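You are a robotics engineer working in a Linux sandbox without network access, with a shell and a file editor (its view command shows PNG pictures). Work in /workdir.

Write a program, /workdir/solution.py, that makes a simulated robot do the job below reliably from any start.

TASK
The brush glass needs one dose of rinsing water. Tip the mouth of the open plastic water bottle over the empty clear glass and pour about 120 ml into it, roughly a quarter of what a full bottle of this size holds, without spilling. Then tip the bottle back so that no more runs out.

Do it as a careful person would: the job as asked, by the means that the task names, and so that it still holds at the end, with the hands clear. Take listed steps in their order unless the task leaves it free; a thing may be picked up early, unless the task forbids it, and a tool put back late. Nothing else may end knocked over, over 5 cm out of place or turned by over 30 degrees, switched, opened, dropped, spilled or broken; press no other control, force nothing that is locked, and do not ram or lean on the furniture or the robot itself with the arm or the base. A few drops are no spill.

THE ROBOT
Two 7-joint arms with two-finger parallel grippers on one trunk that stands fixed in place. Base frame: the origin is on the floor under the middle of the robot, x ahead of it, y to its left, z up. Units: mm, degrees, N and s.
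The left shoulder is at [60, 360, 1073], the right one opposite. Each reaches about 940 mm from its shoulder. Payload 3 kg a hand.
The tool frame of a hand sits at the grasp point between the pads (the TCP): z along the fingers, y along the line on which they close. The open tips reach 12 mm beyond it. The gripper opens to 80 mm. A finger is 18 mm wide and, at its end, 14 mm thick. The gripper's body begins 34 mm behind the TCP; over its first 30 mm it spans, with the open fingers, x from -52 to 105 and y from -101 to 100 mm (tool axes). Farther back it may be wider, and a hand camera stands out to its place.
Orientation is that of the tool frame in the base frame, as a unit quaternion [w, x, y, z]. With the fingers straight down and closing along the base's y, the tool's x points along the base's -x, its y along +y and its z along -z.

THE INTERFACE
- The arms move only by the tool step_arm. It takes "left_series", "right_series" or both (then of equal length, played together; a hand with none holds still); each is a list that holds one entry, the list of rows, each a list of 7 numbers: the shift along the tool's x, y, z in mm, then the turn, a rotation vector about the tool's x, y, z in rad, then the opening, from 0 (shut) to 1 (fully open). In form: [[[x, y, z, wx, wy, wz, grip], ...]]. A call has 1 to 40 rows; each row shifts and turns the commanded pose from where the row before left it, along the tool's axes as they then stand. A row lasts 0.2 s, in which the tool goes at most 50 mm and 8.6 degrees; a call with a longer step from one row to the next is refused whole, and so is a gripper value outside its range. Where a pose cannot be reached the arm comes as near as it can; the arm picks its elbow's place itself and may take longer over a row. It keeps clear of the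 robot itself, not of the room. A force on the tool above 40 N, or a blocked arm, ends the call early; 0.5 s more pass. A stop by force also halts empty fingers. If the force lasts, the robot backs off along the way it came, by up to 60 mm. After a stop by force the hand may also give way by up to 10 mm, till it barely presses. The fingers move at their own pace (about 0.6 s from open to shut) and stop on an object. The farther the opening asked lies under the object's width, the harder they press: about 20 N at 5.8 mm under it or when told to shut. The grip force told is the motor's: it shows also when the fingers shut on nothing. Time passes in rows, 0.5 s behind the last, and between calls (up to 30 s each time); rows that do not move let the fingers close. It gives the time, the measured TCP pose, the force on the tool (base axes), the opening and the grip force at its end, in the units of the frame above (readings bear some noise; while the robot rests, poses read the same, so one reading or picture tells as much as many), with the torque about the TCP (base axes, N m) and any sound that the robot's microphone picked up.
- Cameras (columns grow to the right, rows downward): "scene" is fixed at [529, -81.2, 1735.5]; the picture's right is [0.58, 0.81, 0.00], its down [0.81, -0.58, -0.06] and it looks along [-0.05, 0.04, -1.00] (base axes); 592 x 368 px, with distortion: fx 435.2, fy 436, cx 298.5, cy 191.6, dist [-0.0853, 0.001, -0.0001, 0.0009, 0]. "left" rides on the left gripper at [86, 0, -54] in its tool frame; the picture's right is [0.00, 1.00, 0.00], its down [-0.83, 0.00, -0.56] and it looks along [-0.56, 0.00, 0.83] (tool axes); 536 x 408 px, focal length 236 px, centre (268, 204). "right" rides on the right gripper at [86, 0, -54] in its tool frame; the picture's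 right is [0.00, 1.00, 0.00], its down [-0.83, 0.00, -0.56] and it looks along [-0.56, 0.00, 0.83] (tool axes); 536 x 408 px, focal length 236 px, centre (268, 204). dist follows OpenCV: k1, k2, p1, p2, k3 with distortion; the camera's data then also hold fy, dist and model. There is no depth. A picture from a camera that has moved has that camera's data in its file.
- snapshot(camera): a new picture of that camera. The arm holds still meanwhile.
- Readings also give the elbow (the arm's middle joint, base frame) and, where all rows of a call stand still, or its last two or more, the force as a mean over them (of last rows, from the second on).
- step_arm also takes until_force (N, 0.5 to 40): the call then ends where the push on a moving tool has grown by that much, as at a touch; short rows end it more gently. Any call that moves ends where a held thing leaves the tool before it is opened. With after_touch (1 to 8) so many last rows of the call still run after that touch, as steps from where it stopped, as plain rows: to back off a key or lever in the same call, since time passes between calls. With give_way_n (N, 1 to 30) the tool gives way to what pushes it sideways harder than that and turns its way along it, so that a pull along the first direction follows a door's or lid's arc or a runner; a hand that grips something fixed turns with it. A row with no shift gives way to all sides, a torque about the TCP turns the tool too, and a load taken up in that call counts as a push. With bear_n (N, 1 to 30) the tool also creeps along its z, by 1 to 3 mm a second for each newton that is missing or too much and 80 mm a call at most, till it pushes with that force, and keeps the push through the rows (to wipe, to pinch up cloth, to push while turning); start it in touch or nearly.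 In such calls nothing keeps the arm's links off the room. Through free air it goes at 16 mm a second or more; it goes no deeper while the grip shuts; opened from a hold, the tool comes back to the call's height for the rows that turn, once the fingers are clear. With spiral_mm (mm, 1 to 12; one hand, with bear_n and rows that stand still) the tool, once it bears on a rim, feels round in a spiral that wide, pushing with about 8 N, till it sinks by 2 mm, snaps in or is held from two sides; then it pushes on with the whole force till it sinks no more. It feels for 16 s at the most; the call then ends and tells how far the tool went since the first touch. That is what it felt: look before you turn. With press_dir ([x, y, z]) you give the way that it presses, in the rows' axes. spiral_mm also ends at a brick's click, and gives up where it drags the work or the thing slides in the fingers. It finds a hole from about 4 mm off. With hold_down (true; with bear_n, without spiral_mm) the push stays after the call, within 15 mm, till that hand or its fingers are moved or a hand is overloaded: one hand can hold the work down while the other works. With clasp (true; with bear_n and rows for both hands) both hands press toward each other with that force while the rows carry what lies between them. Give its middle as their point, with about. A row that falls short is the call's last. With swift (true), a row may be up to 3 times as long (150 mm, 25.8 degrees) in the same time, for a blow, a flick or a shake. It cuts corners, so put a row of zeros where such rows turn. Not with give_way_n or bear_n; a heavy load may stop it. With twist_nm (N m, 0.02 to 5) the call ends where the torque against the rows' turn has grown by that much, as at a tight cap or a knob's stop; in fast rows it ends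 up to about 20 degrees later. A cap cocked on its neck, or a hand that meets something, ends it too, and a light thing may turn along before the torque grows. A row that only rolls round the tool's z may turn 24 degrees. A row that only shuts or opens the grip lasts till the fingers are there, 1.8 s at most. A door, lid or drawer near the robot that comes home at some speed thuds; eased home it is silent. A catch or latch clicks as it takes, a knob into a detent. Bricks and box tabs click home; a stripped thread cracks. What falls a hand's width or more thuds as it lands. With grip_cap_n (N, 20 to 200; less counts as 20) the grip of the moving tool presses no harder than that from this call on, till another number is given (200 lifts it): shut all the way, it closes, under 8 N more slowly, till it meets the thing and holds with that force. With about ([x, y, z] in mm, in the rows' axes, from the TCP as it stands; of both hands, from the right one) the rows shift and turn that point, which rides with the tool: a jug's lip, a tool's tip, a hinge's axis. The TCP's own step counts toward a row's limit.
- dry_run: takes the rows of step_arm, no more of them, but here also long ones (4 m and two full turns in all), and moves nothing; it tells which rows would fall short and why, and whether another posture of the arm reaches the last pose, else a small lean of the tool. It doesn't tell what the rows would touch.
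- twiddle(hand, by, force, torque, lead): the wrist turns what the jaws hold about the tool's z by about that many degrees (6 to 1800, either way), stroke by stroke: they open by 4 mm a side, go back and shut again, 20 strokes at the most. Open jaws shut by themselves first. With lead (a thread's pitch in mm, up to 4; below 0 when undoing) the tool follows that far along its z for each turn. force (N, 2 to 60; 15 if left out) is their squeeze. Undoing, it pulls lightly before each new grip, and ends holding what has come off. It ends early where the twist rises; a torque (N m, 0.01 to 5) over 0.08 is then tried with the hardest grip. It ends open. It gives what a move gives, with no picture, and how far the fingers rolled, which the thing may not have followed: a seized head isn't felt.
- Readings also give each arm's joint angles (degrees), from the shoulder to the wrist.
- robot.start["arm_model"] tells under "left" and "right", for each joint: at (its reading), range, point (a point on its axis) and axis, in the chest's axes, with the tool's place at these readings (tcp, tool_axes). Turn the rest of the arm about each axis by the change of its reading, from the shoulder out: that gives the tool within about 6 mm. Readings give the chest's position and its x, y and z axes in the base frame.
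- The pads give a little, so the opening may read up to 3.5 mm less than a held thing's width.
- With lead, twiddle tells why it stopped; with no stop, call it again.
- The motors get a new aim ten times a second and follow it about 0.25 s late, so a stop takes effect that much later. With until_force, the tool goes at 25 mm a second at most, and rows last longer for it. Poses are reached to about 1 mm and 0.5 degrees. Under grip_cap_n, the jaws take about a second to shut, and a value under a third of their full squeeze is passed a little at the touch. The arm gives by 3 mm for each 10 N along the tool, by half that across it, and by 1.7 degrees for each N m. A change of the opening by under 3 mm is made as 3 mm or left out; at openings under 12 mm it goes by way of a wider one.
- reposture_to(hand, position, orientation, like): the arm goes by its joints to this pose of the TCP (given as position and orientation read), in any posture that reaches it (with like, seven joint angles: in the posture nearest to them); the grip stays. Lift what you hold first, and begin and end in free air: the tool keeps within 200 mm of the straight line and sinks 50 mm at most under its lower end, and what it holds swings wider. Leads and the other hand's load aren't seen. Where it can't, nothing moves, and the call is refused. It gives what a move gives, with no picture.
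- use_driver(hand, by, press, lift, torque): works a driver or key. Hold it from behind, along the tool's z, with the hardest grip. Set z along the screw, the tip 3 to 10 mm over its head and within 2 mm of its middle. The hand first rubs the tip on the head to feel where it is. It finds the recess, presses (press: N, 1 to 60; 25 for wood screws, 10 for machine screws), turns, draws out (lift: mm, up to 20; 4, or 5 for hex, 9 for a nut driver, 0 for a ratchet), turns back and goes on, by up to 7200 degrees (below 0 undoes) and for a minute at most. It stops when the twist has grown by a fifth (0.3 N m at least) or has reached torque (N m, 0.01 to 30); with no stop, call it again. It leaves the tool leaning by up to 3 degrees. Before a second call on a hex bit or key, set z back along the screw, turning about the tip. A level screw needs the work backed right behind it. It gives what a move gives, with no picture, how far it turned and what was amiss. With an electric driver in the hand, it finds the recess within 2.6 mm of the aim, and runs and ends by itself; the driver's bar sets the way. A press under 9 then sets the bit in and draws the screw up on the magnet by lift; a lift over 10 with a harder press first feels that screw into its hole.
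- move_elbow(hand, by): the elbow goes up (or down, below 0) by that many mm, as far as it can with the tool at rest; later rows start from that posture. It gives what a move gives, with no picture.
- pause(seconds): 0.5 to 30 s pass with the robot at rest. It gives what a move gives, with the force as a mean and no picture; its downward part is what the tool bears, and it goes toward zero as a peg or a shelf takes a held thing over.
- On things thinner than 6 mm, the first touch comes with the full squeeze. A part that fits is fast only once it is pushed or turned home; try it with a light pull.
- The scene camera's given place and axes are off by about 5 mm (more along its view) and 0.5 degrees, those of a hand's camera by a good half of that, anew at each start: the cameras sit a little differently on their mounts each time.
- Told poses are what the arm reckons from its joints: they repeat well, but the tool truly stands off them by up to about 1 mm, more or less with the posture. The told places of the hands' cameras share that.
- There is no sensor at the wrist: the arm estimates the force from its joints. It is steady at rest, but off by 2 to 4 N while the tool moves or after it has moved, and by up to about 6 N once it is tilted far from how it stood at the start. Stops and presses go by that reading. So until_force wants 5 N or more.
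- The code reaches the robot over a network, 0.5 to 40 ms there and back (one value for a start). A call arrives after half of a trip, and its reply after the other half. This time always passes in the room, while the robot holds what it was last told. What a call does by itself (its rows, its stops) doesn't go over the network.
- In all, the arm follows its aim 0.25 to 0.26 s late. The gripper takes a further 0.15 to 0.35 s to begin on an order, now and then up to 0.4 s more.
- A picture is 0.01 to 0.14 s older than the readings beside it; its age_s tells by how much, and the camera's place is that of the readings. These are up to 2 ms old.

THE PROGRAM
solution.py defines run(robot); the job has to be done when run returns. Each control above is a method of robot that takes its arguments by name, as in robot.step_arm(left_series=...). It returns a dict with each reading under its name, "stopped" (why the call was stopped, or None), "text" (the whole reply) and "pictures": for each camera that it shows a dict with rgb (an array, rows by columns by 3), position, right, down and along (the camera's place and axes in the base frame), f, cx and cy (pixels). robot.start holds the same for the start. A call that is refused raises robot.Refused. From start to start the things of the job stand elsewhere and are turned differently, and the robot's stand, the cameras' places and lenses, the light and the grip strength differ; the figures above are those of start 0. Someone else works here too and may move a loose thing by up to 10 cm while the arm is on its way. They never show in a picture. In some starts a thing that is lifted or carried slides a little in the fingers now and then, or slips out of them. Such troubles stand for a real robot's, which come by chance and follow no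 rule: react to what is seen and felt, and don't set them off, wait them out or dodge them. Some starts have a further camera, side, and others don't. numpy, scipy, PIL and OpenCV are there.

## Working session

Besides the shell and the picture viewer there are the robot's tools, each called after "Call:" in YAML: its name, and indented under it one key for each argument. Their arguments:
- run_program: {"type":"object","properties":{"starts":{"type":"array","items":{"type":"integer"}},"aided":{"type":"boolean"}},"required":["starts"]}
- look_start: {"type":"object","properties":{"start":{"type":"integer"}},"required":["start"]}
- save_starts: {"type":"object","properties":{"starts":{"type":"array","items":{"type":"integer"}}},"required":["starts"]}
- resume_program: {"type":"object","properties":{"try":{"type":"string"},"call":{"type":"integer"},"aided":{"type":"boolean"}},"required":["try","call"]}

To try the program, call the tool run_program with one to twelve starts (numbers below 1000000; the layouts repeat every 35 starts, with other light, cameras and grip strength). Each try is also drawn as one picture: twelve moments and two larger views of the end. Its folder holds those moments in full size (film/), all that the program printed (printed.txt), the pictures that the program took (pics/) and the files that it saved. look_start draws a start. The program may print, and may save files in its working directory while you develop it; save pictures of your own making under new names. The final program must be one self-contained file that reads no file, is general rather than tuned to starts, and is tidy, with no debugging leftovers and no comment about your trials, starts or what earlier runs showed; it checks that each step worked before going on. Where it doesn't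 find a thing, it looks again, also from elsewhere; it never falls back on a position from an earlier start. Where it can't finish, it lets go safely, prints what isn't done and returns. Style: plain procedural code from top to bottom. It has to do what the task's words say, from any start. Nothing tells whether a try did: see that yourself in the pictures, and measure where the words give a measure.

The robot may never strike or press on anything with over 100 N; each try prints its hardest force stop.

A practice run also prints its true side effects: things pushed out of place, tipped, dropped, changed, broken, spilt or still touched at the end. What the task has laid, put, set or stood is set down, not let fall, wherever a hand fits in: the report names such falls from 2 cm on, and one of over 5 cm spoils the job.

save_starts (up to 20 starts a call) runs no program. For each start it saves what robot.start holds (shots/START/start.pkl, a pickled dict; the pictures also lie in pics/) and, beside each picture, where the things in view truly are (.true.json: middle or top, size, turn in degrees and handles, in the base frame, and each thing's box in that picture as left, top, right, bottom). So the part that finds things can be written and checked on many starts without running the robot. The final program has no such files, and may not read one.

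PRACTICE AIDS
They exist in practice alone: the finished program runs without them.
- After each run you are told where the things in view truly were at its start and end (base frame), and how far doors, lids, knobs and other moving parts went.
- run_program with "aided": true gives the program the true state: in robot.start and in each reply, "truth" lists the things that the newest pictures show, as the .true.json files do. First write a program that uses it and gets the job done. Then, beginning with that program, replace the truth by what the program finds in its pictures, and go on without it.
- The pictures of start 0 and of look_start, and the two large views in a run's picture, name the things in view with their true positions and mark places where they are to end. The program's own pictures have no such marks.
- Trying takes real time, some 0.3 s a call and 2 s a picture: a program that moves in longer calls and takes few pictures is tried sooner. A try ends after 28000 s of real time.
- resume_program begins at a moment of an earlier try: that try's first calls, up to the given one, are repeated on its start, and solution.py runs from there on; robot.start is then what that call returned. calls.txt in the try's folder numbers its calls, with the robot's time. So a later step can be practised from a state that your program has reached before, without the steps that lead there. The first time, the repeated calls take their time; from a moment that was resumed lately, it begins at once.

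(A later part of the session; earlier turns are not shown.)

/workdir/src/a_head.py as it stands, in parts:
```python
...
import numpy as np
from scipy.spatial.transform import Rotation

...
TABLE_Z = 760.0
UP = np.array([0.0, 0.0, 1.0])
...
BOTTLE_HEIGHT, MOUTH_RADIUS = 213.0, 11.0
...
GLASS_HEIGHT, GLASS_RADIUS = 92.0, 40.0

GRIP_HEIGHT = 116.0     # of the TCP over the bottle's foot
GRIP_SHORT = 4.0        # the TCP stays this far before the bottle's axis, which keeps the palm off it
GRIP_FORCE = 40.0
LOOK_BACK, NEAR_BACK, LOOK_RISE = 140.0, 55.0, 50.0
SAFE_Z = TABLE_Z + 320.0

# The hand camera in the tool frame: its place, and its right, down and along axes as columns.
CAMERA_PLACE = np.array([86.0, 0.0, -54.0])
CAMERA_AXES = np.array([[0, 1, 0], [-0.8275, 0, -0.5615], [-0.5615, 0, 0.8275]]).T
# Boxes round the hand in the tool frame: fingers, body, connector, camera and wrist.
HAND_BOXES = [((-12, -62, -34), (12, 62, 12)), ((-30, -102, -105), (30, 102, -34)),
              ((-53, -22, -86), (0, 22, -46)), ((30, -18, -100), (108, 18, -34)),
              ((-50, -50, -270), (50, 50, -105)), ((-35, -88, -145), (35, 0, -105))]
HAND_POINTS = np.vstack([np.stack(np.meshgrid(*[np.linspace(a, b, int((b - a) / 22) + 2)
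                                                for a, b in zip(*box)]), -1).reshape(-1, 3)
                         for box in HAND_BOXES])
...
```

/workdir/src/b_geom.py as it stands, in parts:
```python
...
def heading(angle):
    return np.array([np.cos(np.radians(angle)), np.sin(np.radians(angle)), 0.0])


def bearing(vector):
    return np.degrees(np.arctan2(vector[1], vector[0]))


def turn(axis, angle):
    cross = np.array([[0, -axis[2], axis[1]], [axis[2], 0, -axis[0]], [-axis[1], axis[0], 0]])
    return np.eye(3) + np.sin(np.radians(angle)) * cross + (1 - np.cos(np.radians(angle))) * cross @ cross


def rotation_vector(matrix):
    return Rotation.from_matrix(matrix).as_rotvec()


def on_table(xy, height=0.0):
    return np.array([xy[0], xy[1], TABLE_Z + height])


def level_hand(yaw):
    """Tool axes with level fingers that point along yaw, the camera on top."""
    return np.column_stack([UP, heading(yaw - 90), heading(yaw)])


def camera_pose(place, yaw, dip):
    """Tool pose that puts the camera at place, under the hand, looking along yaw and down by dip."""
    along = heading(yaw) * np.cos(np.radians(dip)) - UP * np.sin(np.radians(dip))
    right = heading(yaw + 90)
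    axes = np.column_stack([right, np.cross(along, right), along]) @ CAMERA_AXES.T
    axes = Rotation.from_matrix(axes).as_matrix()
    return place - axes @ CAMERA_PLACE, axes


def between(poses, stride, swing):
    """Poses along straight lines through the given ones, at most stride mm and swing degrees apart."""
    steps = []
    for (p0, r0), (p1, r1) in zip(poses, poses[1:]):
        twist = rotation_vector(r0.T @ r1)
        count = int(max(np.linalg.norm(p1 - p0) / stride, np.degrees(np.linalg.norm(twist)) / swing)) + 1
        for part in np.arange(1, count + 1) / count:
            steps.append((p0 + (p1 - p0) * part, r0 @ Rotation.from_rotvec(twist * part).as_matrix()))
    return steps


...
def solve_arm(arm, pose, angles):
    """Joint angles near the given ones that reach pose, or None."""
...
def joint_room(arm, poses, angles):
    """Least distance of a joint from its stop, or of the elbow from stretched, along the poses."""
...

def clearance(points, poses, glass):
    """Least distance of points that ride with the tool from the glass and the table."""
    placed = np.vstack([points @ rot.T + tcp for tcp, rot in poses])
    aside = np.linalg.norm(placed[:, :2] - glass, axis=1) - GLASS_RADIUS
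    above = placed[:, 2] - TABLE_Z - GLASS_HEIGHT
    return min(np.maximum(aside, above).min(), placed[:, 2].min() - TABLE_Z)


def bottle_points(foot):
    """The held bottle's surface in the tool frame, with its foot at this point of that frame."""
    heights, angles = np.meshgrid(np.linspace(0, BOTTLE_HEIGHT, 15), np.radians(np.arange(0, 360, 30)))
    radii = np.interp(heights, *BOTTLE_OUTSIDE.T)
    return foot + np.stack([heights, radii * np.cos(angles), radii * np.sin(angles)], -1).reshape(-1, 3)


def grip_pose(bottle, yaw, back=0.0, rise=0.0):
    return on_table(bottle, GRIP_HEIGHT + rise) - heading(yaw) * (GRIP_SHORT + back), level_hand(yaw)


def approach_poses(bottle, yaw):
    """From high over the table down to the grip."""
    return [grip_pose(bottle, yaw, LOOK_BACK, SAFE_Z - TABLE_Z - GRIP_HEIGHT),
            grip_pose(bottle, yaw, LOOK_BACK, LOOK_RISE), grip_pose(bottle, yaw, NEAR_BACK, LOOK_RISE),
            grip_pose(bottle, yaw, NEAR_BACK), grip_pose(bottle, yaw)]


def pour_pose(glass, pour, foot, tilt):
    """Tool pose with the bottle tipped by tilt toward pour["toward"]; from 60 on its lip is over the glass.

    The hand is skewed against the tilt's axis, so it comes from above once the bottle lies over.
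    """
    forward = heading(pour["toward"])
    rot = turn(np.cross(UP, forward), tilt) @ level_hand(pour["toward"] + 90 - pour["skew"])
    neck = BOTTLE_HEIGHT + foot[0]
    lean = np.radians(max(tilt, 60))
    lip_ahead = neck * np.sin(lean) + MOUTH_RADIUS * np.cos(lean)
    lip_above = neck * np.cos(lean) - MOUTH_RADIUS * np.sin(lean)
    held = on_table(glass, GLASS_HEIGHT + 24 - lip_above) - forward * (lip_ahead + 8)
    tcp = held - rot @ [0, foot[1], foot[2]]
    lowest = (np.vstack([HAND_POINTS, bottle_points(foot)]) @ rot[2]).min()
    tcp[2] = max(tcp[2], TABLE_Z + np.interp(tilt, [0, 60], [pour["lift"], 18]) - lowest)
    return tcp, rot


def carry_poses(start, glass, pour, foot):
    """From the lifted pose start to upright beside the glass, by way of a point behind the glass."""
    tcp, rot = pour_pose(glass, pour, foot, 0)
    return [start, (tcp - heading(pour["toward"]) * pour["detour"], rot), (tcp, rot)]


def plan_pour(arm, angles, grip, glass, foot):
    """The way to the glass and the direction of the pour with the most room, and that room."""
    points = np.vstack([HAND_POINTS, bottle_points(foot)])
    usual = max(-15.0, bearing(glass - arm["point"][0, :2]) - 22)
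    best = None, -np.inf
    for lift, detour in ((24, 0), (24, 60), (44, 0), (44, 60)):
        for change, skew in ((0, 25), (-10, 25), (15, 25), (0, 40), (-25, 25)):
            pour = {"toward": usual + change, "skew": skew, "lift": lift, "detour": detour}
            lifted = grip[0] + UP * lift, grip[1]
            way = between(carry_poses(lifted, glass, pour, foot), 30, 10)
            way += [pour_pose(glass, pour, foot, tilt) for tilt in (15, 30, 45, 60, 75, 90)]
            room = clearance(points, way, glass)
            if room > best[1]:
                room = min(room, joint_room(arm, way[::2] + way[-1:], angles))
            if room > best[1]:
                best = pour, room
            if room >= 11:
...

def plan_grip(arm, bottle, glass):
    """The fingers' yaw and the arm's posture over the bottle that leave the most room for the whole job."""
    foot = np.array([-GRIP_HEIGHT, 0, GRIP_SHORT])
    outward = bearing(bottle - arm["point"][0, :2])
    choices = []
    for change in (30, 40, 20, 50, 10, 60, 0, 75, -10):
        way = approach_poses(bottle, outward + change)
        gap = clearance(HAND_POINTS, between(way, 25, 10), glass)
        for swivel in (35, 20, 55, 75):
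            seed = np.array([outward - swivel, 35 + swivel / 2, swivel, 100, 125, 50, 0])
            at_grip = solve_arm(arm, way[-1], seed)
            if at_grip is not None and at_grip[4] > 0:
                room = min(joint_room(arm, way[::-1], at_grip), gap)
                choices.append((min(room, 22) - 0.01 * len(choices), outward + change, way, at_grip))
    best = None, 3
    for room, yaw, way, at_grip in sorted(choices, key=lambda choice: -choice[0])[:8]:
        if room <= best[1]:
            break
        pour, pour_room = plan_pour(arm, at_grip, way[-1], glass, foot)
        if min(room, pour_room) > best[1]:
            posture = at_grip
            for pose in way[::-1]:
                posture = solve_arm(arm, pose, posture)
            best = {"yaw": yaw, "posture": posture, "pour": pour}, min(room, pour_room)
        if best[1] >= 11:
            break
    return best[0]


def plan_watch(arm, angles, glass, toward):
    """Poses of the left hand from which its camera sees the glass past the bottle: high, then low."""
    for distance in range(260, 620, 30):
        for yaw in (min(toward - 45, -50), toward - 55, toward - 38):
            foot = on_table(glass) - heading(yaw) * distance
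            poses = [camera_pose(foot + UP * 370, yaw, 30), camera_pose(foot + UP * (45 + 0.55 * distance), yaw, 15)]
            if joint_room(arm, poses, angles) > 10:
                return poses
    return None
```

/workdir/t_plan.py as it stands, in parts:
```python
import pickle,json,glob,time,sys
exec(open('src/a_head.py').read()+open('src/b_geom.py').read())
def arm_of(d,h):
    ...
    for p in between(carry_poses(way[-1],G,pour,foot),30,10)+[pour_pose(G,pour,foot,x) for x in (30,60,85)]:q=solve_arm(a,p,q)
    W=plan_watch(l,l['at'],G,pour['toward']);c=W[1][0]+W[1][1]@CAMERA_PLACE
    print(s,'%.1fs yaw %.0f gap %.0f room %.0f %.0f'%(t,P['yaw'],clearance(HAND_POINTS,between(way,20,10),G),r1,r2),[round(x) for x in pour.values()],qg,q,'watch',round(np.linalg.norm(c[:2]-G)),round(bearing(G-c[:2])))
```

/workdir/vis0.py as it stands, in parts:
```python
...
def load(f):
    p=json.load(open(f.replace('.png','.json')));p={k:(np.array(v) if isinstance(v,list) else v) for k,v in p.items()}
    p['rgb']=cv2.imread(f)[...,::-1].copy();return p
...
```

```bash
cd /workdir; python3 - <<'E'
s=open('src/b_geom.py').read()
a=s.index('def pour_pose');b=s.index('def plan_grip')
s=s[:a]+'''def pour_pose(glass, pour, foot, tilt):
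    """Tool pose with the bottle tipped by tilt toward pour["toward"].

    The bottle first leans over beside the glass, so that the hand swings down clear of it.
    From OVER_TILT on, its lip is over the glass, as low as the hand's room over the table allows.
    """
    forward, inward = heading(pour["toward"]), heading(pour["toward"] + 90)
    rot = turn(inward, tilt) @ level_hand(pour["toward"] + 90)
    neck = BOTTLE_HEIGHT + foot[0]
    lean = np.radians(max(tilt, OVER_TILT))
    behind = neck * np.sin(lean) + MOUTH_RADIUS * np.cos(lean) + np.interp(tilt, [45, OVER_TILT], [50, 8])
    lip_above = neck * np.cos(lean) - MOUTH_RADIUS * np.sin(lean)
    tcp = on_table(glass, GLASS_HEIGHT + 26 - lip_above) - forward * behind - inward * 4 - rot @ [0, foot[1], foot[2]]
    lowest = (np.vstack([HAND_POINTS, bottle_points(foot)]) @ rot[2]).min()
    tcp[2] = max(tcp[2], TABLE_Z + np.interp(tilt, [0, 45, OVER_TILT], [pour["lift"], 20, 14]) - lowest)
    return tcp, rot


def carry_poses(start, glass, pour, foot):
    """From the lifted pose start to upright beside the glass, by way of a point farther behind it."""
    tcp, rot = pour_pose(glass, pour, foot, 0)
    return [start, (tcp - heading(pour["toward"]) * pour["detour"], rot), (tcp, rot)]


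def plan_pour(arm, angles, grip, glass, foot):
    """The way to the glass and the direction of the pour that leave enough room, and that room."""
    points = np.vstack([HAND_POINTS, bottle_points(foot)])
    outward = bearing(glass - arm["point"][0, :2])
    best = None, -np.inf
    for lift, detour in ((24, 0), (24, 60), (44, 0), (44, 60)):
        for offset in (48, 55, 62, 70, 78):
            pour = {"toward": outward - offset, "lift": lift, "detour": detour}
            way = between(carry_poses((grip[0] + UP * lift, grip[1]), glass, pour, foot), 30, 10)
            way += [pour_pose(glass, pour, foot, tilt) for tilt in range(8, 89, 10)]
            room = clearance(points, way, glass)
            if room > best[1]:
                room = min(room, joint_room(arm, way[::-2][::-1], angles))
            if room > best[1]:
                best = pour, room
            if room >= ENOUGH_ROOM:
                return best
    return best


'''+s[b:]
s=s.replace('if best[1] >= 11:','if best[1] >= ENOUGH_ROOM:')
a=s.index('def camera_pose');b=s.index('def between')
s=s[:a]+'''def camera_pose(place, target, roll):
    """Tool pose that puts the camera at place, aimed at target; roll 0 has it under the hand, 90 on its left."""
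    along = (target - place) / np.linalg.norm(target - place)
    right = turn(along, roll) @ heading(bearing(along) + 90)
    axes = np.column_stack([right, np.cross(along, right), along]) @ CAMERA_AXES.T
    axes = Rotation.from_matrix(axes).as_matrix()
    return place - axes @ CAMERA_PLACE, axes


'''+s[b:]
a=s.index('def plan_watch')
s=s[:a]+'''def plan_watch(arm, angles, glass, toward):
    """Poses of the left hand from which its camera sees the glass past the bottle: high, then low."""
    for distance, aside in sorted(((d, a) for d in range(280, 620, 40) for a in (42, 34, 26, 18)),
                                  key=lambda view: view[0] - 10 * view[1]):
        foot = on_table(glass) - heading(toward - aside) * distance
        for roll in (60, 90):
            poses = [camera_pose(foot + UP * 400, on_table(glass, 200), roll),
                     camera_pose(foot + UP * (45 + 0.55 * distance), on_table(glass, 90), roll)]
            if joint_room(arm, poses, angles) > 6:
                return poses
    return None


'''
open('src/b_geom.py','w').write(s)
s=open('src/a_head.py').read()
s=s.replace('SAFE_Z = TABLE_Z + 320.0\n','SAFE_Z = TABLE_Z + 320.0\nOVER_TILT = 66.0\nENOUGH_ROOM = 10.0\n')
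open('src/a_head.py','w').write(s)
s=open('t_plan.py').read()
s=s.replace("W=plan_watch(l,l['at'],G,pour['toward']);c","W=plan_watch(l,l['at'],G,pour['toward'])\n    if W is None:print('nowatch');continue\n    ql=solve_arm(l,W[1],solve_arm(l,W[0],l['at']));c").replace("round(bearing(G-c[:2])))","round(bearing(G-c[:2])-pour['toward']),ql)")
open('t_plan.py','w').write(s)
E
python3 t_plan.py
```

```text
[(110, 336, 81.3, 86.5), (120, 367, 79.8, 85.2), (130, 398, 78.1, 83.9), (137, 418, 76.7, 83.0), (150, 452, 73.3, 81.5), (165, 479, 68.6, 80.2), (180, 496, 63.3, 79.3), (213, 512, 30.0, 78.5)]
0 0.4s yaw 86 gap 35 room 30 14 [-25, 24, 0] [-23.  39.  38. 131.  97.  65.  12.] [-34.  47.  50. 127. 115.  52.  85.] watch 280 -34 [   5.   13.   26.  128. -150.   19.   73.]
1 0.2s yaw 62 gap 44 room 42 14 [-31, 24, 0] [ -8.  55.  38.  98. 122.  47.   8.] [-25.  57.  45. 102. 110.  45.  96.] watch 280 -42 [ -1.  41.  27. 111. -10. -22. -92.]
2 None
3 0.2s yaw 35 gap 23 room 5 14 [-37, 24, 0] [ -7.  62.  37.  84. 152.  41. -12.] [-35.  55.  48. 108. 111.  45.  92.] watch 280 -42 [  6.  47.  25. 100. -19. -16. -85.]
4 0.3s yaw 57 gap 41 room 26 14 [-44, 24, 0] [  6.  73.  30.  56. 109.  37.  31.] [-21.  68.  46.  79. 112.  35.  97.] watch 280 -42 [  -2.   69.   43.   63.   -4.   11. -123.]
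5 0.2s yaw 67 gap 63 room 40 14 [-33, 24, 0] [  3.  59.  35.  87. 119.  44.  13.] [-11.  66.  46.  82. 113.  36.  96.] watch 280 -42 [ -25.   52.   52.  105.   18.  -12. -140.]
6 0.2s yaw 79 gap 63 room 38 14 [-36, 24, 0] [ 16.  61.  35.  84. 119.  43.  15.] [-22.  54.  36.  97. 113.  49. 101.] watch 280 -42 [  1.  53.  31.  91. -17. -10. -93.]
7 0.2s yaw 68 gap 37 room 23 14 [-19, 24, 0] [-17.  46.  44. 123. 124.  54.  -2.] [-24.  56.  53. 114. 110.  43.  88.] watch 280 -34 [ -30.   12.   52.  135. -152.   21.   72.]
8 0.2s yaw 76 gap 63 room 34 14 [-29, 24, 0] [ 18.  65.  33.  73. 115.  41.  20.] [ -6.  66.  44.  81. 114.  36.  97.] watch 280 -42 [ -41.   64.   76.  108.   61.  -26. -194.]
9 0.2s yaw 64 gap 19 room 25 14 [-21, 24, 0] [  5.  56.  40.  97. 137.  45.  -4.] [-27.  48.  49. 123. 115.  51.  86.] watch 280 -34 [ -20.   12.   48.  134. -148.   22.   70.]
10 0.2s yaw 64 gap 24 room 42 14 [-27, 24, 0] [ -6.  55.  38.  99. 122.  47.   8.] [-23.  56.  46. 104. 110.  45.  95.] watch 400 -42 [ 125.  -36. -102.  137.   32.  -23. -144.]
11 0.2s yaw 59 gap 63 room 42 12 [-33, 24, 0] [-11.  56.  37.  97. 121.  46.   9.] [ -5.  72.  44.  69. 107.  33. 104.] watch 280 -42 [ -25.   54.   48.   99.    6.   -7. -129.]
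12 0.2s yaw 76 gap 31 room 42 14 [-17, 24, 0] [  8.  57.  37.  94. 121.  46.  10.] [-12.  56.  45. 103. 110.  45.  96.] watch 280 -26 [ -15.   10.   37.  135. -141.   23.   69.]
13 0.2s yaw 63 gap 63 room 42 14 [-46, 24, 0] [ -6.  55.  38.  97. 121.  46.   9.] [-24.  65.  45.  84. 115.  37.  95.] watch 280 -42 [   3.   74.   44.   53.   -7.   15. -122.]
14 0.2s yaw 62 gap 63 room 23 14 [-34, 24, 0] [-39.  56.  57. 127. 119.  45. -11.] [-31.  70.  56.  91.  97.  33.  99.] watch 280 -42 [ -2.  52.  31.  93. -17. -11. -93.]
15 0.2s yaw 67 gap 63 room 23 14 [-59, 24, 0] [ -1.  37.  27. 126. 130.  65.   5.] [-27.  52.  26.  95. 128.  51.  98.] watch 360 -26 [  10.   90.   63.   42.  -55.    2. -118.]
16 0.3s yaw 57 gap 24 room 25 14 [-28, 24, 0] [ -2.  57.  39.  96. 137.  44.  -4.] [-31.  51.  49. 117. 113.  48.  89.] watch 280 -34 [  -0.   23.   28.  115. -153.   14.   67.]
17 0.2s yaw 54 gap 63 room 28 14 [-44, 24, 0] [-28.  48.  43. 118. 124.  53.   0.] [-21.  70.  48.  77. 109.  33.  98.] watch 280 -42 [   4.   69.   37.   57.    8.   14. -131.]
18 0.2s yaw 43 gap 9 room 26 14 [-37, 24, 0] [-12.  59.  38.  89. 136.  42.  -1.] [-35.  56.  47. 106. 110.  45.  94.] watch 280 -42 [  5.  50.  27.  95. -18. -13. -88.]
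19 0.2s yaw 51 gap 63 room 27 14 [-34, 24, 0] [-31.  47.  43. 119. 124.  53.  -0.] [-24.  64.  46.  89. 103.  40. 102.] watch 280 -42 [ -2.  54.  32.  90. -12.  -9. -98.]
20 0.2s yaw 74 gap 63 room 30 14 [-22, 24, 0] [ -6.  49.  42. 115. 124.  52.   1.] [-11.  61.  44.  91. 106.  42. 102.] watch 360 -42 [  60.   18.  -48.  124.  123.   22. -200.]
21 0.2s yaw 56 gap 63 room 25 14 [-38, 24, 0] [-28.  47.  44. 121. 124.  54.  -1.] [-29.  62.  46.  93. 105.  41. 100.] watch 280 -42 [  2.  59.  33.  81. -14.  -4. -99.]
22 0.2s yaw 88 gap 63 room 28 14 [-38, 24, 0] [  6.  48.  43. 118. 124.  53.  -0.] [-30.  48.  38. 111. 116.  53.  95.] watch 280 -42 [  7.  48.  26.  97. -19. -14. -86.]
23 None
24 0.2s yaw 54 gap 42 room 42 14 [-36, 24, 0] [-18.  54.  39. 101. 122.  48.   7.] [-26.  60.  45.  94. 106.  42. 100.] watch 280 -42 [ -0.  54.  31.  90. -17.  -9. -93.]
25 0.2s yaw 45 gap 15 room 18 14 [-33, 24, 0] [-34.  50.  50. 124. 138.  53. -15.] [-46.  59.  58. 120. 109.  40.  83.] watch 280 -34 [  -5.   32.   37.  108. -144.   14.   50.]
26 0.2s yaw 105 gap 44 room 30 14 [-21, 24, 0] [ -3.  39.  38. 131.  97.  65.  12.] [-30.  34.  44. 144. 119.  65.  83.] watch 280 -26 [ -46.  -24.   91.  142. -121.   13.   84.]
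27 0.2s yaw 76 gap 56 room 40 14 [-22, 24, 0] [ 11.  59.  35.  87. 119.  44.  13.] [-15.  54.  43. 104. 112.  47.  96.] watch 280 -34 [ -17.   21.   37.  121. -157.   15.   69.]
28 0.2s yaw 77 gap 63 room 42 14 [-36, 24, 0] [  6.  54.  39. 101. 122.  47.   7.] [-28.  51.  40. 106. 114.  50.  96.] watch 280 -42 [  4.  48.  26.  98. -18. -15. -87.]
29 0.2s yaw 89 gap 63 room 32 13 [-44, 24, 0] [-18.  40.  38. 129.  97.  64.  13.] [-29.  58.  38.  92. 109.  46. 103.] watch 320 -42 [   6.   71.   42.   56.  -19.   13. -106.]
30 0.2s yaw 52 gap 22 room 5 14 [-21, 24, 0] [  2.  57.  42.  99. 153.  47. -17.] [-30.  51.  52. 124. 113.  48.  85.] watch 280 -34 [ -29.   13.   57.  135. -147.   23.   67.]
31 0.2s yaw 61 gap 63 room 42 14 [-42, 24, 0] [ -9.  55.  38.  99. 122.  47.   8.] [-33.  55.  42. 101. 111.  47.  98.] watch 280 -42 [  6.  64.  35.  72. -22.   0. -95.]
32 0.2s yaw 52 gap 57 room 42 14 [-31, 24, 0] [-16.  57.  37.  94. 121.  46.  10.] [-11.  70.  50.  80. 109.  33.  95.] watch 280 -42 [ -30.   51.   54.  111.   16.  -15. -138.]
33 0.2s yaw 84 gap 63 room 23 14 [-41, 24, 0] [-14.  41.  42. 130. 110.  60.   6.] [-34.  51.  41. 108. 114.  50.  95.] watch 280 -42 [  6.  55.  30.  86. -21.  -8. -89.]
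34 0.2s yaw 72 gap 63 room 41 11 [-46, 24, 0] [ -1.  53.  39. 103. 122.  48.   6.] [-15.  69.  39.  70. 111.  36. 105.] watch 320 -34 [   0.   68.   39.   61.  -14.   10. -107.]
```

```bash
cd /workdir; python3 - <<'E'
s=open('src/b_geom.py').read()
a=s.index('def plan_watch')
s=s[:a]+'''def plan_watch(arm, angles, glass, pour, foot):
    """Poses of the left hand, high and low, from which its camera sees the glass past the bottle, and its posture."""
    points = np.vstack([HAND_POINTS, bottle_points(foot)])
    busy = cKDTree(placed(points, [pour_pose(glass, pour, foot, tilt) for tilt in range(0, 91, 15)]))
    views = [(distance, aside) for distance in range(300, 640, 40) for aside in (44, 36, 28, 20)]
    for distance, aside in sorted(views, key=lambda view: view[0] - 10 * view[1]):
        stand = on_table(glass) - heading(pour["toward"] - aside) * distance
        for roll in (0, 45, 80):
            low = camera_pose(stand + UP * (45 + 0.58 * distance), on_table(glass, 70), roll)
            high = camera_pose(stand + UP * 420, on_table(glass, 160), roll)
            high = high[0] + UP * max(0, SAFE_Z - placed(HAND_POINTS, [high])[:, 2].min()), high[1]
            hand = placed(HAND_POINTS, [low])
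            if hand[:, 2].min() < TABLE_Z + 100 or busy.query(hand)[0].min() < 55:
                continue
            posture = solve_arm(arm, high, angles)
            if posture is not None and joint_room(arm, between([high, low], 80, 20), posture) > 6:
                return {"high": high, "low": low, "posture": posture}
    return None


'''
a=s.index('def clearance');b=s.index('def bottle_points')
s=s[:a]+'''def placed(points, poses):
    """Where points that ride with the tool are at each of these poses."""
    return np.vstack([points @ rot.T + tcp for tcp, rot in poses])


def clearance(points, poses, glass):
    """Least distance of points that ride with the tool from the glass and the table."""
    points = placed(points, poses)
    aside = np.linalg.norm(points[:, :2] - glass, axis=1) - GLASS_RADIUS
    heights = points[:, 2] - TABLE_Z
    return min(np.maximum(aside, heights - GLASS_HEIGHT).min(), heights.min())


'''+s[b:]
s=s.replace('''def grip_pose(bottle, yaw, back=0.0, rise=0.0):
    return on_table(bottle, GRIP_HEIGHT + rise) - heading(yaw) * (GRIP_SHORT + back), level_hand(yaw)


def approach_poses(bottle, yaw):
    """From high over the table down to the grip."""
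    return [grip_pose(bottle, yaw, LOOK_BACK, SAFE_Z - TABLE_Z - GRIP_HEIGHT),
            grip_pose(bottle, yaw, LOOK_BACK, LOOK_RISE), grip_pose(bottle, yaw, NEAR_BACK, LOOK_RISE),
            grip_pose(bottle, yaw, NEAR_BACK), grip_pose(bottle, yaw)]
''','''def approach_poses(bottle, yaw, height):
    """From high over the table down to the grip: over, far look, before the descent, near look, grip."""
    stations = ((FAR_BACK, SAFE_Z - TABLE_Z), (FAR_BACK, LOOK_HEIGHT), (NEAR_BACK, LOOK_HEIGHT),
                (NEAR_BACK, height), (0, height))
    return [(on_table(bottle, z) - heading(yaw) * (GRIP_SHORT + back), level_hand(yaw)) for back, z in stations]
''')
a=s.index('def plan_grip');b=s.index('def plan_watch')
s=s[:a]+'''def plan_grip(arm, bottle, glass):
    """The fingers' yaw and height, and the arm's posture over the bottle, that leave room for the whole job."""
    outward = bearing(bottle - arm["point"][0, :2])
    choices = []
    for height in GRIP_HEIGHTS:
        for offset in (30, 40, 20, 50, 10, 60, 0, 75, -10):
            way = approach_poses(bottle, outward + offset, height)
            gap = clearance(HAND_POINTS, between(way, 25, 10), glass)
            for swivel in (35, 20, 55, 75) if gap > 3 else ():
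                seed = np.array([outward - swivel, 35 + swivel / 2, swivel, 100, 125, 50, 0])
                angles = solve_arm(arm, way[-1], seed)
                if angles is not None and angles[4] > 0:
                    room = min(joint_room(arm, way[::-1], angles), gap, 20) - 0.01 * len(choices)
                    choices.append((room, {"yaw": outward + offset, "height": height}, way, angles))
    best = None, 3
    for room, grip, way, angles in sorted(choices, key=lambda choice: -choice[0])[:10]:
        if room <= best[1] or best[1] >= ENOUGH_ROOM:
            break
        room = min(room, plan_pour(arm, angles, way[-1], glass, np.array([-grip["height"], 0, GRIP_SHORT]))[1])
        if room > best[1]:
            for pose in way[::-1]:
                angles = solve_arm(arm, pose, angles)
            best = dict(grip, posture=angles), room
    return best[0]


'''+s[b:]
open('src/b_geom.py','w').write(s)
s=open('src/a_head.py').read()
s=s.replace('from scipy.spatial.transform','from scipy.spatial import cKDTree\nfrom scipy.spatial.transform')
s=s.replace("GRIP_HEIGHT = 116.0     # of the TCP over the bottle's foot","GRIP_HEIGHTS = 114.0, 122.0     # of the TCP over the bottle's foot; the higher one passes over the glass")
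s=s.replace("LOOK_BACK, NEAR_BACK, LOOK_RISE = 140.0, 55.0, 50.0","FAR_BACK, NEAR_BACK, LOOK_HEIGHT = 140.0, 55.0, 165.0")
s=s.replace("""((-12, -62, -34), (12, 62, 12)), ((-30, -102, -105), (30, 102, -34)),
""","""((-11, -62, -34), (11, 62, 12)), ((-21, -102, -105), (21, 102, -34)), ((-32, -45, -105), (32, 45, -34)),
""")
open('src/a_head.py','w').write(s)
E
cat > t_plan.py <<'E'
import pickle,json,glob,time,sys
exec(open('src/a_head.py').read()+open('src/b_geom.py').read())
def arm_of(d,h):
    arm={k:np.array(v,float) for k,v in d['arm_model'][h].items()};arm['point']+=d['chest position'];arm['tcp']+=d['chest position'];arm['axis']/=np.linalg.norm(arm['axis'],axis=1)[:,None];return arm
def truth(s):
    T={}
    for f in glob.glob(f'shots/{s}/pics/*.true.json'):
        for t in json.load(open(f))['things']:T[t['name']]=np.array(t['centre'][:2])
    return T['water bottle'],T['brush glass']
if __name__=='__main__':
  np.set_printoptions(suppress=True,precision=0,linewidth=170)
  for s in range(35):
    d=pickle.load(open(f'shots/{s}/start.pkl','rb'));a=arm_of(d,'right');l=arm_of(d,'left');B,G=truth(s)
    t=time.time();P=plan_grip(a,B,G);t=time.time()-t
    if P is None:print(s,None);continue
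    way=approach_poses(B,P['yaw'],P['height']);q=P['posture'];r1=joint_room(a,way,q)
    for p in way:q=solve_arm(a,p,q)
    foot=np.array([-P['height'],0,4.]);qg=q;pour,r2=plan_pour(a,q,way[-1],G,foot)
    W=plan_watch(l,l['at'],G,pour,foot)
    if W is None:print('nowatch');continue
    ql=solve_arm(l,W['low'],W['posture']);c=W['low'][0]+W['low'][1]@CAMERA_PLACE
    print(s,'%.1fs yaw %.0f h %.0f gap %.0f room %.0f %.0f'%(t,P['yaw'],P['height'],clearance(HAND_POINTS,between(way,20,10),G),r1,r2),[round(x) for x in pour.values()],'watch',round(np.linalg.norm(c[:2]-G)),round(bearing(G-c[:2])-pour['toward']),ql)
E
python3 t_plan.py
```

```text
0 0.4s yaw 86 h 114 gap 35 room 30 14 [-25, 24, 0] watch 300 -44 [  9.  12.  16. 124.  39.  28. -78.]
1 0.3s yaw 62 h 114 gap 44 room 42 14 [-31, 24, 0] watch 300 -44 [  4.  39.  19.  84.  19.  44. -70.]
2 0.2s yaw 65 h 122 gap 9 room 33 14 [-24, 24, 0] watch 300 -44 [  2.  25.  14. 105.  31.  37. -77.]
3 0.2s yaw 55 h 122 gap 9 room 37 14 [-37, 24, 0] watch 300 -44 [  3.  41.  29.  98.  -3.   4. -91.]
4 0.4s yaw 57 h 114 gap 41 room 25 14 [-44, 24, 0] watch 300 -44 [ -12.   75.   55.   69.  -14.    3. -146.]
5 0.4s yaw 67 h 114 gap 61 room 39 14 [-33, 24, 0] watch 300 -44 [ -12.   38.   33.  101.   24.    9. -124.]
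6 0.5s yaw 79 h 114 gap 61 room 38 14 [-36, 24, 0] watch 300 -44 [  2.  47.  29.  88.  -2.  10. -94.]
7 0.4s yaw 68 h 114 gap 37 room 23 14 [-19, 24, 0] watch 300 -44 [  8.   8.   8. 130.  44.  29. -84.]
8 0.5s yaw 76 h 114 gap 61 room 33 14 [-29, 24, 0] watch 300 -44 [ -2.  35.  10.  87.  28.  49. -84.]
9 0.3s yaw 64 h 114 gap 19 room 25 14 [-21, 24, 0] watch 300 -44 [ 19.   8.   3. 129.  45.  28. -82.]
10 0.3s yaw 64 h 114 gap 24 room 42 14 [-27, 24, 0] watch 300 -44 [  5.  29.  14.  99.  28.  38. -75.]
11 0.5s yaw 59 h 114 gap 61 room 42 12 [-33, 24, 0] watch 300 -44 [ -14.   43.   33.   93.   16.   12. -119.]
12 0.3s yaw 76 h 114 gap 31 room 42 14 [-17, 24, 0] watch 300 -44 [  9.  10.   2. 125.  44.  32. -86.]
13 0.4s yaw 63 h 114 gap 61 room 42 10 [-39, 24, 0] watch 300 -44 [  -4.   70.   45.   71.  -25.   -5. -122.]
14 0.4s yaw 62 h 114 gap 61 room 21 14 [-34, 24, 0] watch 300 -44 [ -2.  46.  30.  90.  -4.   8. -93.]
15 0.4s yaw 67 h 114 gap 61 room 22 14 [-52, 24, 0] watch 380 -36 [   9.   77.   49.   49.  -31.    9. -120.]
16 0.3s yaw 57 h 114 gap 24 room 25 14 [-28, 24, 0] watch 300 -44 [  8.  23.  15. 109.  32.  34. -76.]
17 0.4s yaw 54 h 114 gap 61 room 28 14 [-44, 24, 0] watch 300 -44 [  -9.   75.   54.   65.   -7.    6. -152.]
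18 0.3s yaw 43 h 114 gap 9 room 26 14 [-37, 24, 0] watch 300 -44 [  4.  44.  29.  93.  -3.   7. -92.]
19 0.4s yaw 51 h 114 gap 61 room 27 14 [-34, 24, 0] watch 300 -44 [  1.  47.  27.  87.   3.  10. -99.]
20 0.4s yaw 74 h 114 gap 61 room 30 14 [-22, 24, 0] watch 300 -44 [  3.  27.   8. 102.  33.  39. -80.]
21 0.4s yaw 56 h 114 gap 61 room 25 14 [-38, 24, 0] watch 300 -44 [  6.  53.  27.  77.  -1.  15. -97.]
22 0.6s yaw 88 h 114 gap 61 room 28 14 [-38, 24, 0] watch 300 -44 [  5.  43.  29.  95.  -3.   6. -91.]
23 0.3s yaw 64 h 122 gap 9 room 40 14 [-25, 24, 0] watch 300 -44 [  7.  17.  14. 117.  36.  31. -78.]
24 0.4s yaw 54 h 114 gap 42 room 42 14 [-36, 24, 0] watch 300 -44 [  1.  47.  29.  87.  -2.  10. -95.]
25 0.3s yaw 45 h 114 gap 15 room 18 14 [-33, 24, 0] watch 300 -44 [ -5.  33.  34. 100.  10.  34. -62.]
26 0.4s yaw 105 h 114 gap 49 room 30 14 [-21, 24, 0] watch 300 -44 [ 32.  -3.   1. 144.  50.  20. -77.]
27 0.3s yaw 76 h 114 gap 56 room 39 14 [-22, 24, 0] watch 300 -44 [  5.  18.  10. 115.  37.  34. -81.]
28 0.4s yaw 77 h 114 gap 61 room 42 14 [-36, 24, 0] watch 300 -44 [  3.  42.  28.  97.   0.   5. -94.]
29 0.5s yaw 79 h 114 gap 61 room 21 14 [-44, 24, 0] watch 300 -44 [   5.   82.   53.   50.  -30.    7. -128.]
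30 0.3s yaw 72 h 122 gap 9 room 43 14 [-21, 24, 0] watch 300 -44 [ 18.   7.   4. 130.  45.  28. -82.]
31 0.4s yaw 61 h 114 gap 61 room 42 14 [-42, 24, 0] watch 300 -44 [  8.  59.  31.  68. -11.  20. -92.]
32 0.4s yaw 52 h 114 gap 57 room 42 14 [-31, 24, 0] watch 300 -44 [ -7.  43.  21.  78.  17.  51. -77.]
33 0.4s yaw 84 h 114 gap 61 room 23 14 [-41, 24, 0] watch 300 -44 [  6.  50.  30.  83.  -8.  12. -90.]
34 0.4s yaw 72 h 114 gap 61 room 41 11 [-46, 24, 0] watch 340 -44 [  -6.   82.   61.   47.  -17.   19. -150.]
```

```bash
cd /workdir; cat > src/d_move.py <<'E'
# ---------------------------------------------------------------- moving

def read_arm(start, hand):
    arm = {name: np.array(value, float) for name, value in start["arm_model"][hand].items()}
    arm["point"] += start["chest position"]
    arm["tcp"] += start["chest position"]
    arm["axis"] /= np.linalg.norm(arm["axis"], axis=1)[:, None]
    return arm


def tool_pose(job, hand):
    w, x, y, z = job["reply"][hand + "_orientation"]
    return np.array(job["reply"][hand + "_position"], float), Rotation.from_quat([x, y, z, w]).as_matrix()


def joint_angles(job, hand):
    return np.array(job["reply"][hand + "_joint angles"], float)


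def miss(job, hand, pose):
    """How far the hand is from pose, in mm; a degree counts as 2 mm."""
    tcp, rot = tool_pose(job, hand)
    return max(np.linalg.norm(tcp - pose[0]), 2 * np.degrees(np.linalg.norm(rotation_vector(rot.T @ pose[1]))))


def play(job, hand, steps, **options):
    """Run one row for each pose. True if the hand ends at the last one."""
    rows, (tcp, rot) = [], job["aim"][hand]
    for next_tcp, next_rot in steps:
        rows.append(np.r_[rot.T @ (next_tcp - tcp), rotation_vector(rot.T @ next_rot), job["opening"][hand]].tolist())
        tcp, rot = next_tcp, next_rot
    for first in range(0, len(rows), 40):
        job["reply"] = job["robot"].step_arm(**{hand + "_series": [rows[first:first + 40]]}, **options)
        if job["reply"]["stopped"]:
            break
    arrived = not job["reply"]["stopped"] and miss(job, hand, steps[-1]) < 4
    job["aim"][hand] = steps[-1] if arrived else tool_pose(job, hand)
    return arrived


def move(job, hand, poses, stride=40, swing=7, **options):
    """Go in straight lines through the poses. True if the hand ends at the last one."""
    return play(job, hand, between([job["aim"][hand]] + poses, stride, swing), **options)


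def reposture(job, hand, pose, posture):
    """Go by the joints to a pose in free air, in the posture nearest to the given one."""
    x, y, z, w = Rotation.from_matrix(pose[1]).as_quat().tolist()
    try:
        job["reply"] = job["robot"].reposture_to(hand=hand, position=pose[0].tolist(), orientation=[w, x, y, z],
                                                 like=posture.tolist())
    except job["robot"].Refused:
        return False
    job["aim"][hand] = tool_pose(job, hand)
    return miss(job, hand, pose) < 10


def set_fingers(job, opening):
    job["opening"]["right"] = opening
    play(job, "right", [job["aim"]["right"]] * 2, grip_cap_n=GRIP_FORCE)


def wait(job, seconds):
    job["reply"] = job["robot"].pause(seconds=seconds)


E
cat > src/x_collect.py <<'E'
import pickle
def run(robot):
    np.set_printoptions(suppress=True,precision=1,linewidth=170)
    job={'robot':robot,'reply':robot.start,'opening':{'left':1.0,'right':1.0}}
    job['aim']={h:tool_pose(job,h) for h in('left','right')}
    arms={h:read_arm(robot.start,h) for h in('left','right')}
    LOG=[];T={};out=open('log.txt','w')
    def upd(r):
        for t in r.get('truth') or []:T[t['name']]=t
    upd(robot.start)
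    def note(tag,ok=None):
        r=job['reply'];upd(r);b=T.get('water bottle',{});g=T.get('brush glass',{})
        tcp,rot=tool_pose(job,'right')
        print(tag,ok,r['clock'],r['stopped'],r['right_joint angles'],r['right_finger_gap'],r['right_grip_force'],r['right_ft_force'],'B',b.get('centre'),b.get('tilt'),'inhand',rot.T@(np.array(b.get('centre',[0,0,0]))-tcp),'G',g.get('centre'),file=out,flush=True)
        if ok is False:print('NOT OK',tag,r['stopped'])
    def snap(tag,cam):
        r=robot.snapshot(camera=cam);upd(r);p=dict(r['pictures'][cam])
        LOG.append(dict(tag=tag,cam=cam,pic=p,truth={k:dict(v) for k,v in T.items() if k in('water bottle','brush glass','lid')},pose={h:tool_pose(job,h) for h in('left','right')},clock=job['reply']['clock']))
        note('snap '+tag+' '+cam)
    xy=lambda n:np.array(T[n]['centre'][:2],float)
    try:
        D=np.diag([-1.,1,-1])
        park=(np.array([430,400,1230.]),turn(UP,-35)@D)
        note('park',move(job,'left',[park]))
        note('survey',move(job,'right',[(np.array([560,-270,1200.]),turn(UP,25)@D)]))
        for c in('left','right','scene'):snap('survey',c)
        for attempt in range(3):
            B,G=xy('water bottle'),xy('brush glass')
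            P=plan_grip(arms['right'],B,G);way=approach_poses(B,P['yaw'],P['height'])
            note('over',reposture(job,'right',way[0],P['posture']))
            note('far',move(job,'right',[way[1]]));snap('far','right')
            if np.linalg.norm(xy('water bottle')-B)>3 or np.linalg.norm(xy('brush glass')-G)>3:
                print('moved',B,xy('water bottle'),G,xy('brush glass'));move(job,'right',[way[0]]);continue
            note('near',move(job,'right',way[2:4],30));snap('near','right')
            if np.linalg.norm(xy('water bottle')-B)>3:
                print('moved late',B,xy('water bottle'));move(job,'right',way[2::-1]);continue
            break
        note('in',move(job,'right',[way[4]],15))
        set_fingers(job,0.0);note('grip');snap('gripped','right')
        foot=np.array([-P['height'],0,GRIP_SHORT])
        snap('park','left');G=xy('brush glass')
        pour,room=plan_pour(arms['right'],joint_angles(job,'right'),way[4],G,foot)
        W=plan_watch(arms['left'],joint_angles(job,'left'),G,pour,foot)
        note('high',reposture(job,'left',W['high'],W['posture']));snap('high','left')
        lifted=(way[4][0]+UP*pour['lift'],way[4][1])
        note('lift',move(job,'right',[lifted],10));snap('lifted','right')
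        carry=carry_poses(lifted,G,pour,foot)
        note('carry',move(job,'right',carry[1:],25,5));snap('beside','right')
        note('low',move(job,'left',[W['low']]));snap('low','left')
        if np.linalg.norm(xy('brush glass')-G)>3:
            print('glass moved',G,xy('brush glass'));G=xy('brush glass');move(job,'right',[pour_pose(G,pour,foot,0)],20)
        tip=lambda a,b,s:play(job,'right',[pour_pose(G,pour,foot,t) for t in np.linspace(a,b,int(abs(b-a)/s)+2)[1:]])
        note('tip',tip(0,66,3));snap('t66','left');snap('t66','right')
        note('tip',tip(66,73,1));last=73
        for t in(79,81,83):
            note('tip',tip(last,t,0.3));last=t
            snap('t%d a'%t,'left');wait(job,1.5);snap('t%d b'%t,'left')
            if t>80:wait(job,3);snap('t%d c'%t,'left')
        snap('t83','right')
        note('back',tip(83,66,2));snap('back66','left');note('back',tip(66,0,4));snap('back0','right')
        note('high',move(job,'left',[W['high']]))
        note('return',move(job,'right',carry[1::-1],25,5));snap('returned','right')
        note('down',move(job,'right',[(way[4][0]-UP*5,way[4][1])],4,until_force=5));print(job['reply']['text'][:200],file=out)
        set_fingers(job,1.0);note('open')
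        note('out',move(job,'right',[way[3]],15));snap('after near','right')
        note('out',move(job,'right',way[2:0:-1],30));snap('after far','right')
        move(job,'right',[way[0]])
        o=bearing(G-arms['right']['point'][0,:2])+35
        gw=approach_poses(G,o,150)
        move(job,'right',[gw[0]]);p=gw[1][0].copy();p[2]=TABLE_Z+125
        if np.linalg.norm(B-G)>190:
            move(job,'right',[(p,gw[1][1])]);snap('glass close','right')
    finally:
        pickle.dump(LOG,open('log.pkl','wb'))
E
cat src/a_head.py src/b_geom.py src/d_move.py src/x_collect.py > solution.py
```

```text
(no output)
```

Call:
run_program:
  starts: [0,2,4,15]
  aided: true

```text
start 0: the program ran to its end; ended at 68 s after 58 calls; force stops 0; side effects: none; picture: runs/005_start0/film.png
truly, at the start (base frame, mm): water bottle middle [510.0, -37.0, 866.0], turned 62.0 degrees; brush glass middle [683.0, -100.0, 806.0], turned -105.0 degrees; lid middle [523.0, 99.0, 766.0], turned -45.0 degrees
truly, at the end (base frame, mm): water bottle middle [510.0, -37.0, 866.0], turned 62.0 degrees; brush glass middle [683.0, -100.0, 806.0], turned -105.0 degrees; lid middle [523.0, 99.0, 766.0], turned -45.0 degrees
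truly, parts that move: sharpener crank turns from 0 (shut) to 360 (open) degrees: 0 at the start, 0 to 0 on the way, 0 at the end
NOT OK down stopped in row 8 (right hand): the force on the tool changed by as much as was asked; the commanded pose now lies on the row's line, as far along as the tool got

start 2: the program ran to its end; ended at 70 s after 58 calls; force stops 0; side effects: none; picture: runs/005_start2/film.png
truly, at the start (base frame, mm): water bottle middle [758.0, 129.0, 866.0], turned -162.0 degrees; brush glass middle [799.0, -32.0, 806.0], turned 165.0 degrees; lid middle [594.0, 170.0, 766.0], turned -45.0 degrees; shavings tray middle [672.0, 459.0, 783.0], turned -45.0 degrees; sharpener crank middle [610.0, 522.0, 811.0], turned to 0.0 degrees (shut 0.0, open 360.0)
truly, at the end (base frame, mm): water bottle middle [757.0, 129.0, 866.0], turned -161.0 degrees; brush glass middle [799.0, -32.0, 806.0], turned 165.0 degrees; lid middle [594.0, 170.0, 766.0], turned -45.0 degrees
truly, parts that move: sharpener crank turns from 0 (shut) to 360 (open) degrees: 0 at the start, 0 to 0 on the way, 0 at the end; eraser case lid turns from 0 (shut) to 120 (open) degrees: -0 at the start, -0 to -0 on the way, -0 at the end
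NOT OK down stopped in row 8 (right hand): the force on the tool changed by as much as was asked; the commanded pose now lies on the row's line, as far along as the tool got

start 4: the program ran to its end; ended at 72 s after 60 calls; force stops 0; side effects: none; picture: runs/005_start4/film.png
truly, at the start (base frame, mm): water bottle middle [854.0, 38.0, 866.0], turned -114.0 degrees; brush glass middle [926.0, -185.0, 806.0], turned -176.0 degrees; lid middle [594.0, 170.0, 766.0], turned -45.0 degrees
truly, at the end (base frame, mm): water bottle middle [854.0, 38.0, 866.0], turned -110.0 degrees; brush glass middle [926.0, -185.0, 806.0], turned -176.0 degrees; plain ear cup middle [1224.0, -121.0, 801.0], turned to 0.0 degrees (shut 0.0, open 95.0); eraser case lid middle [1108.0, 161.0, 787.0], turned to -0.0 degrees (shut 0.0, open 120.0)
truly, parts that move: eraser case lid turns from 0 (shut) to 120 (open) degrees: -0 at the start, -0 to -0 on the way, -0 at the end; plain ear cup turns from 0 (shut) to 95 (open) degrees: 0 at the start, 0 to 0 on the way, 0 at the end; keyed ear cup turns from 0 (shut) to 95 (open) degrees: 0 at the start, 0 to 0 on the way, 0 at the end
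NOT OK down stopped in row 8 (right hand): the force on the tool changed by as much as was asked; the commanded pose now lies on the row's line, as far along as the tool got

start 15: the program ran to its end; ended at 81 s after 60 calls; force stops 0; side effects: none; picture: runs/005_start15/film.png
truly, at the start (base frame, mm): water bottle middle [566.0, 18.0, 866.0], turned 60.0 degrees; brush glass middle [892.0, -422.0, 806.0], turned -127.0 degrees; lid middle [523.0, 99.0, 766.0], turned -45.0 degrees
truly, at the end (base frame, mm): water bottle middle [563.0, 19.0, 866.0], turned 59.0 degrees; brush glass middle [892.0, -422.0, 806.0], turned -127.0 degrees
truly, parts that move: sharpener crank turns from 0 (shut) to 360 (open) degrees: 0 at the start, 0 to 0 on the way, 0 at the end; plain ear cup turns from 0 (shut) to 95 (open) degrees: 0 at the start, 0 to 0 on the way, 0 at the end; eraser case lid turns from 0 (shut) to 120 (open) degrees: -0 at the start, -0 to -0 on the way, -0 at the end; keyed ear cup turns from 0 (shut) to 95 (open) degrees: 0 at the start, 0 to 0 on the way, 0 at the end
NOT OK down stopped in row 4 (right hand): the force on the tool changed by as much as was asked; the commanded pose now lies on the row's line, as far along as the tool got
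```

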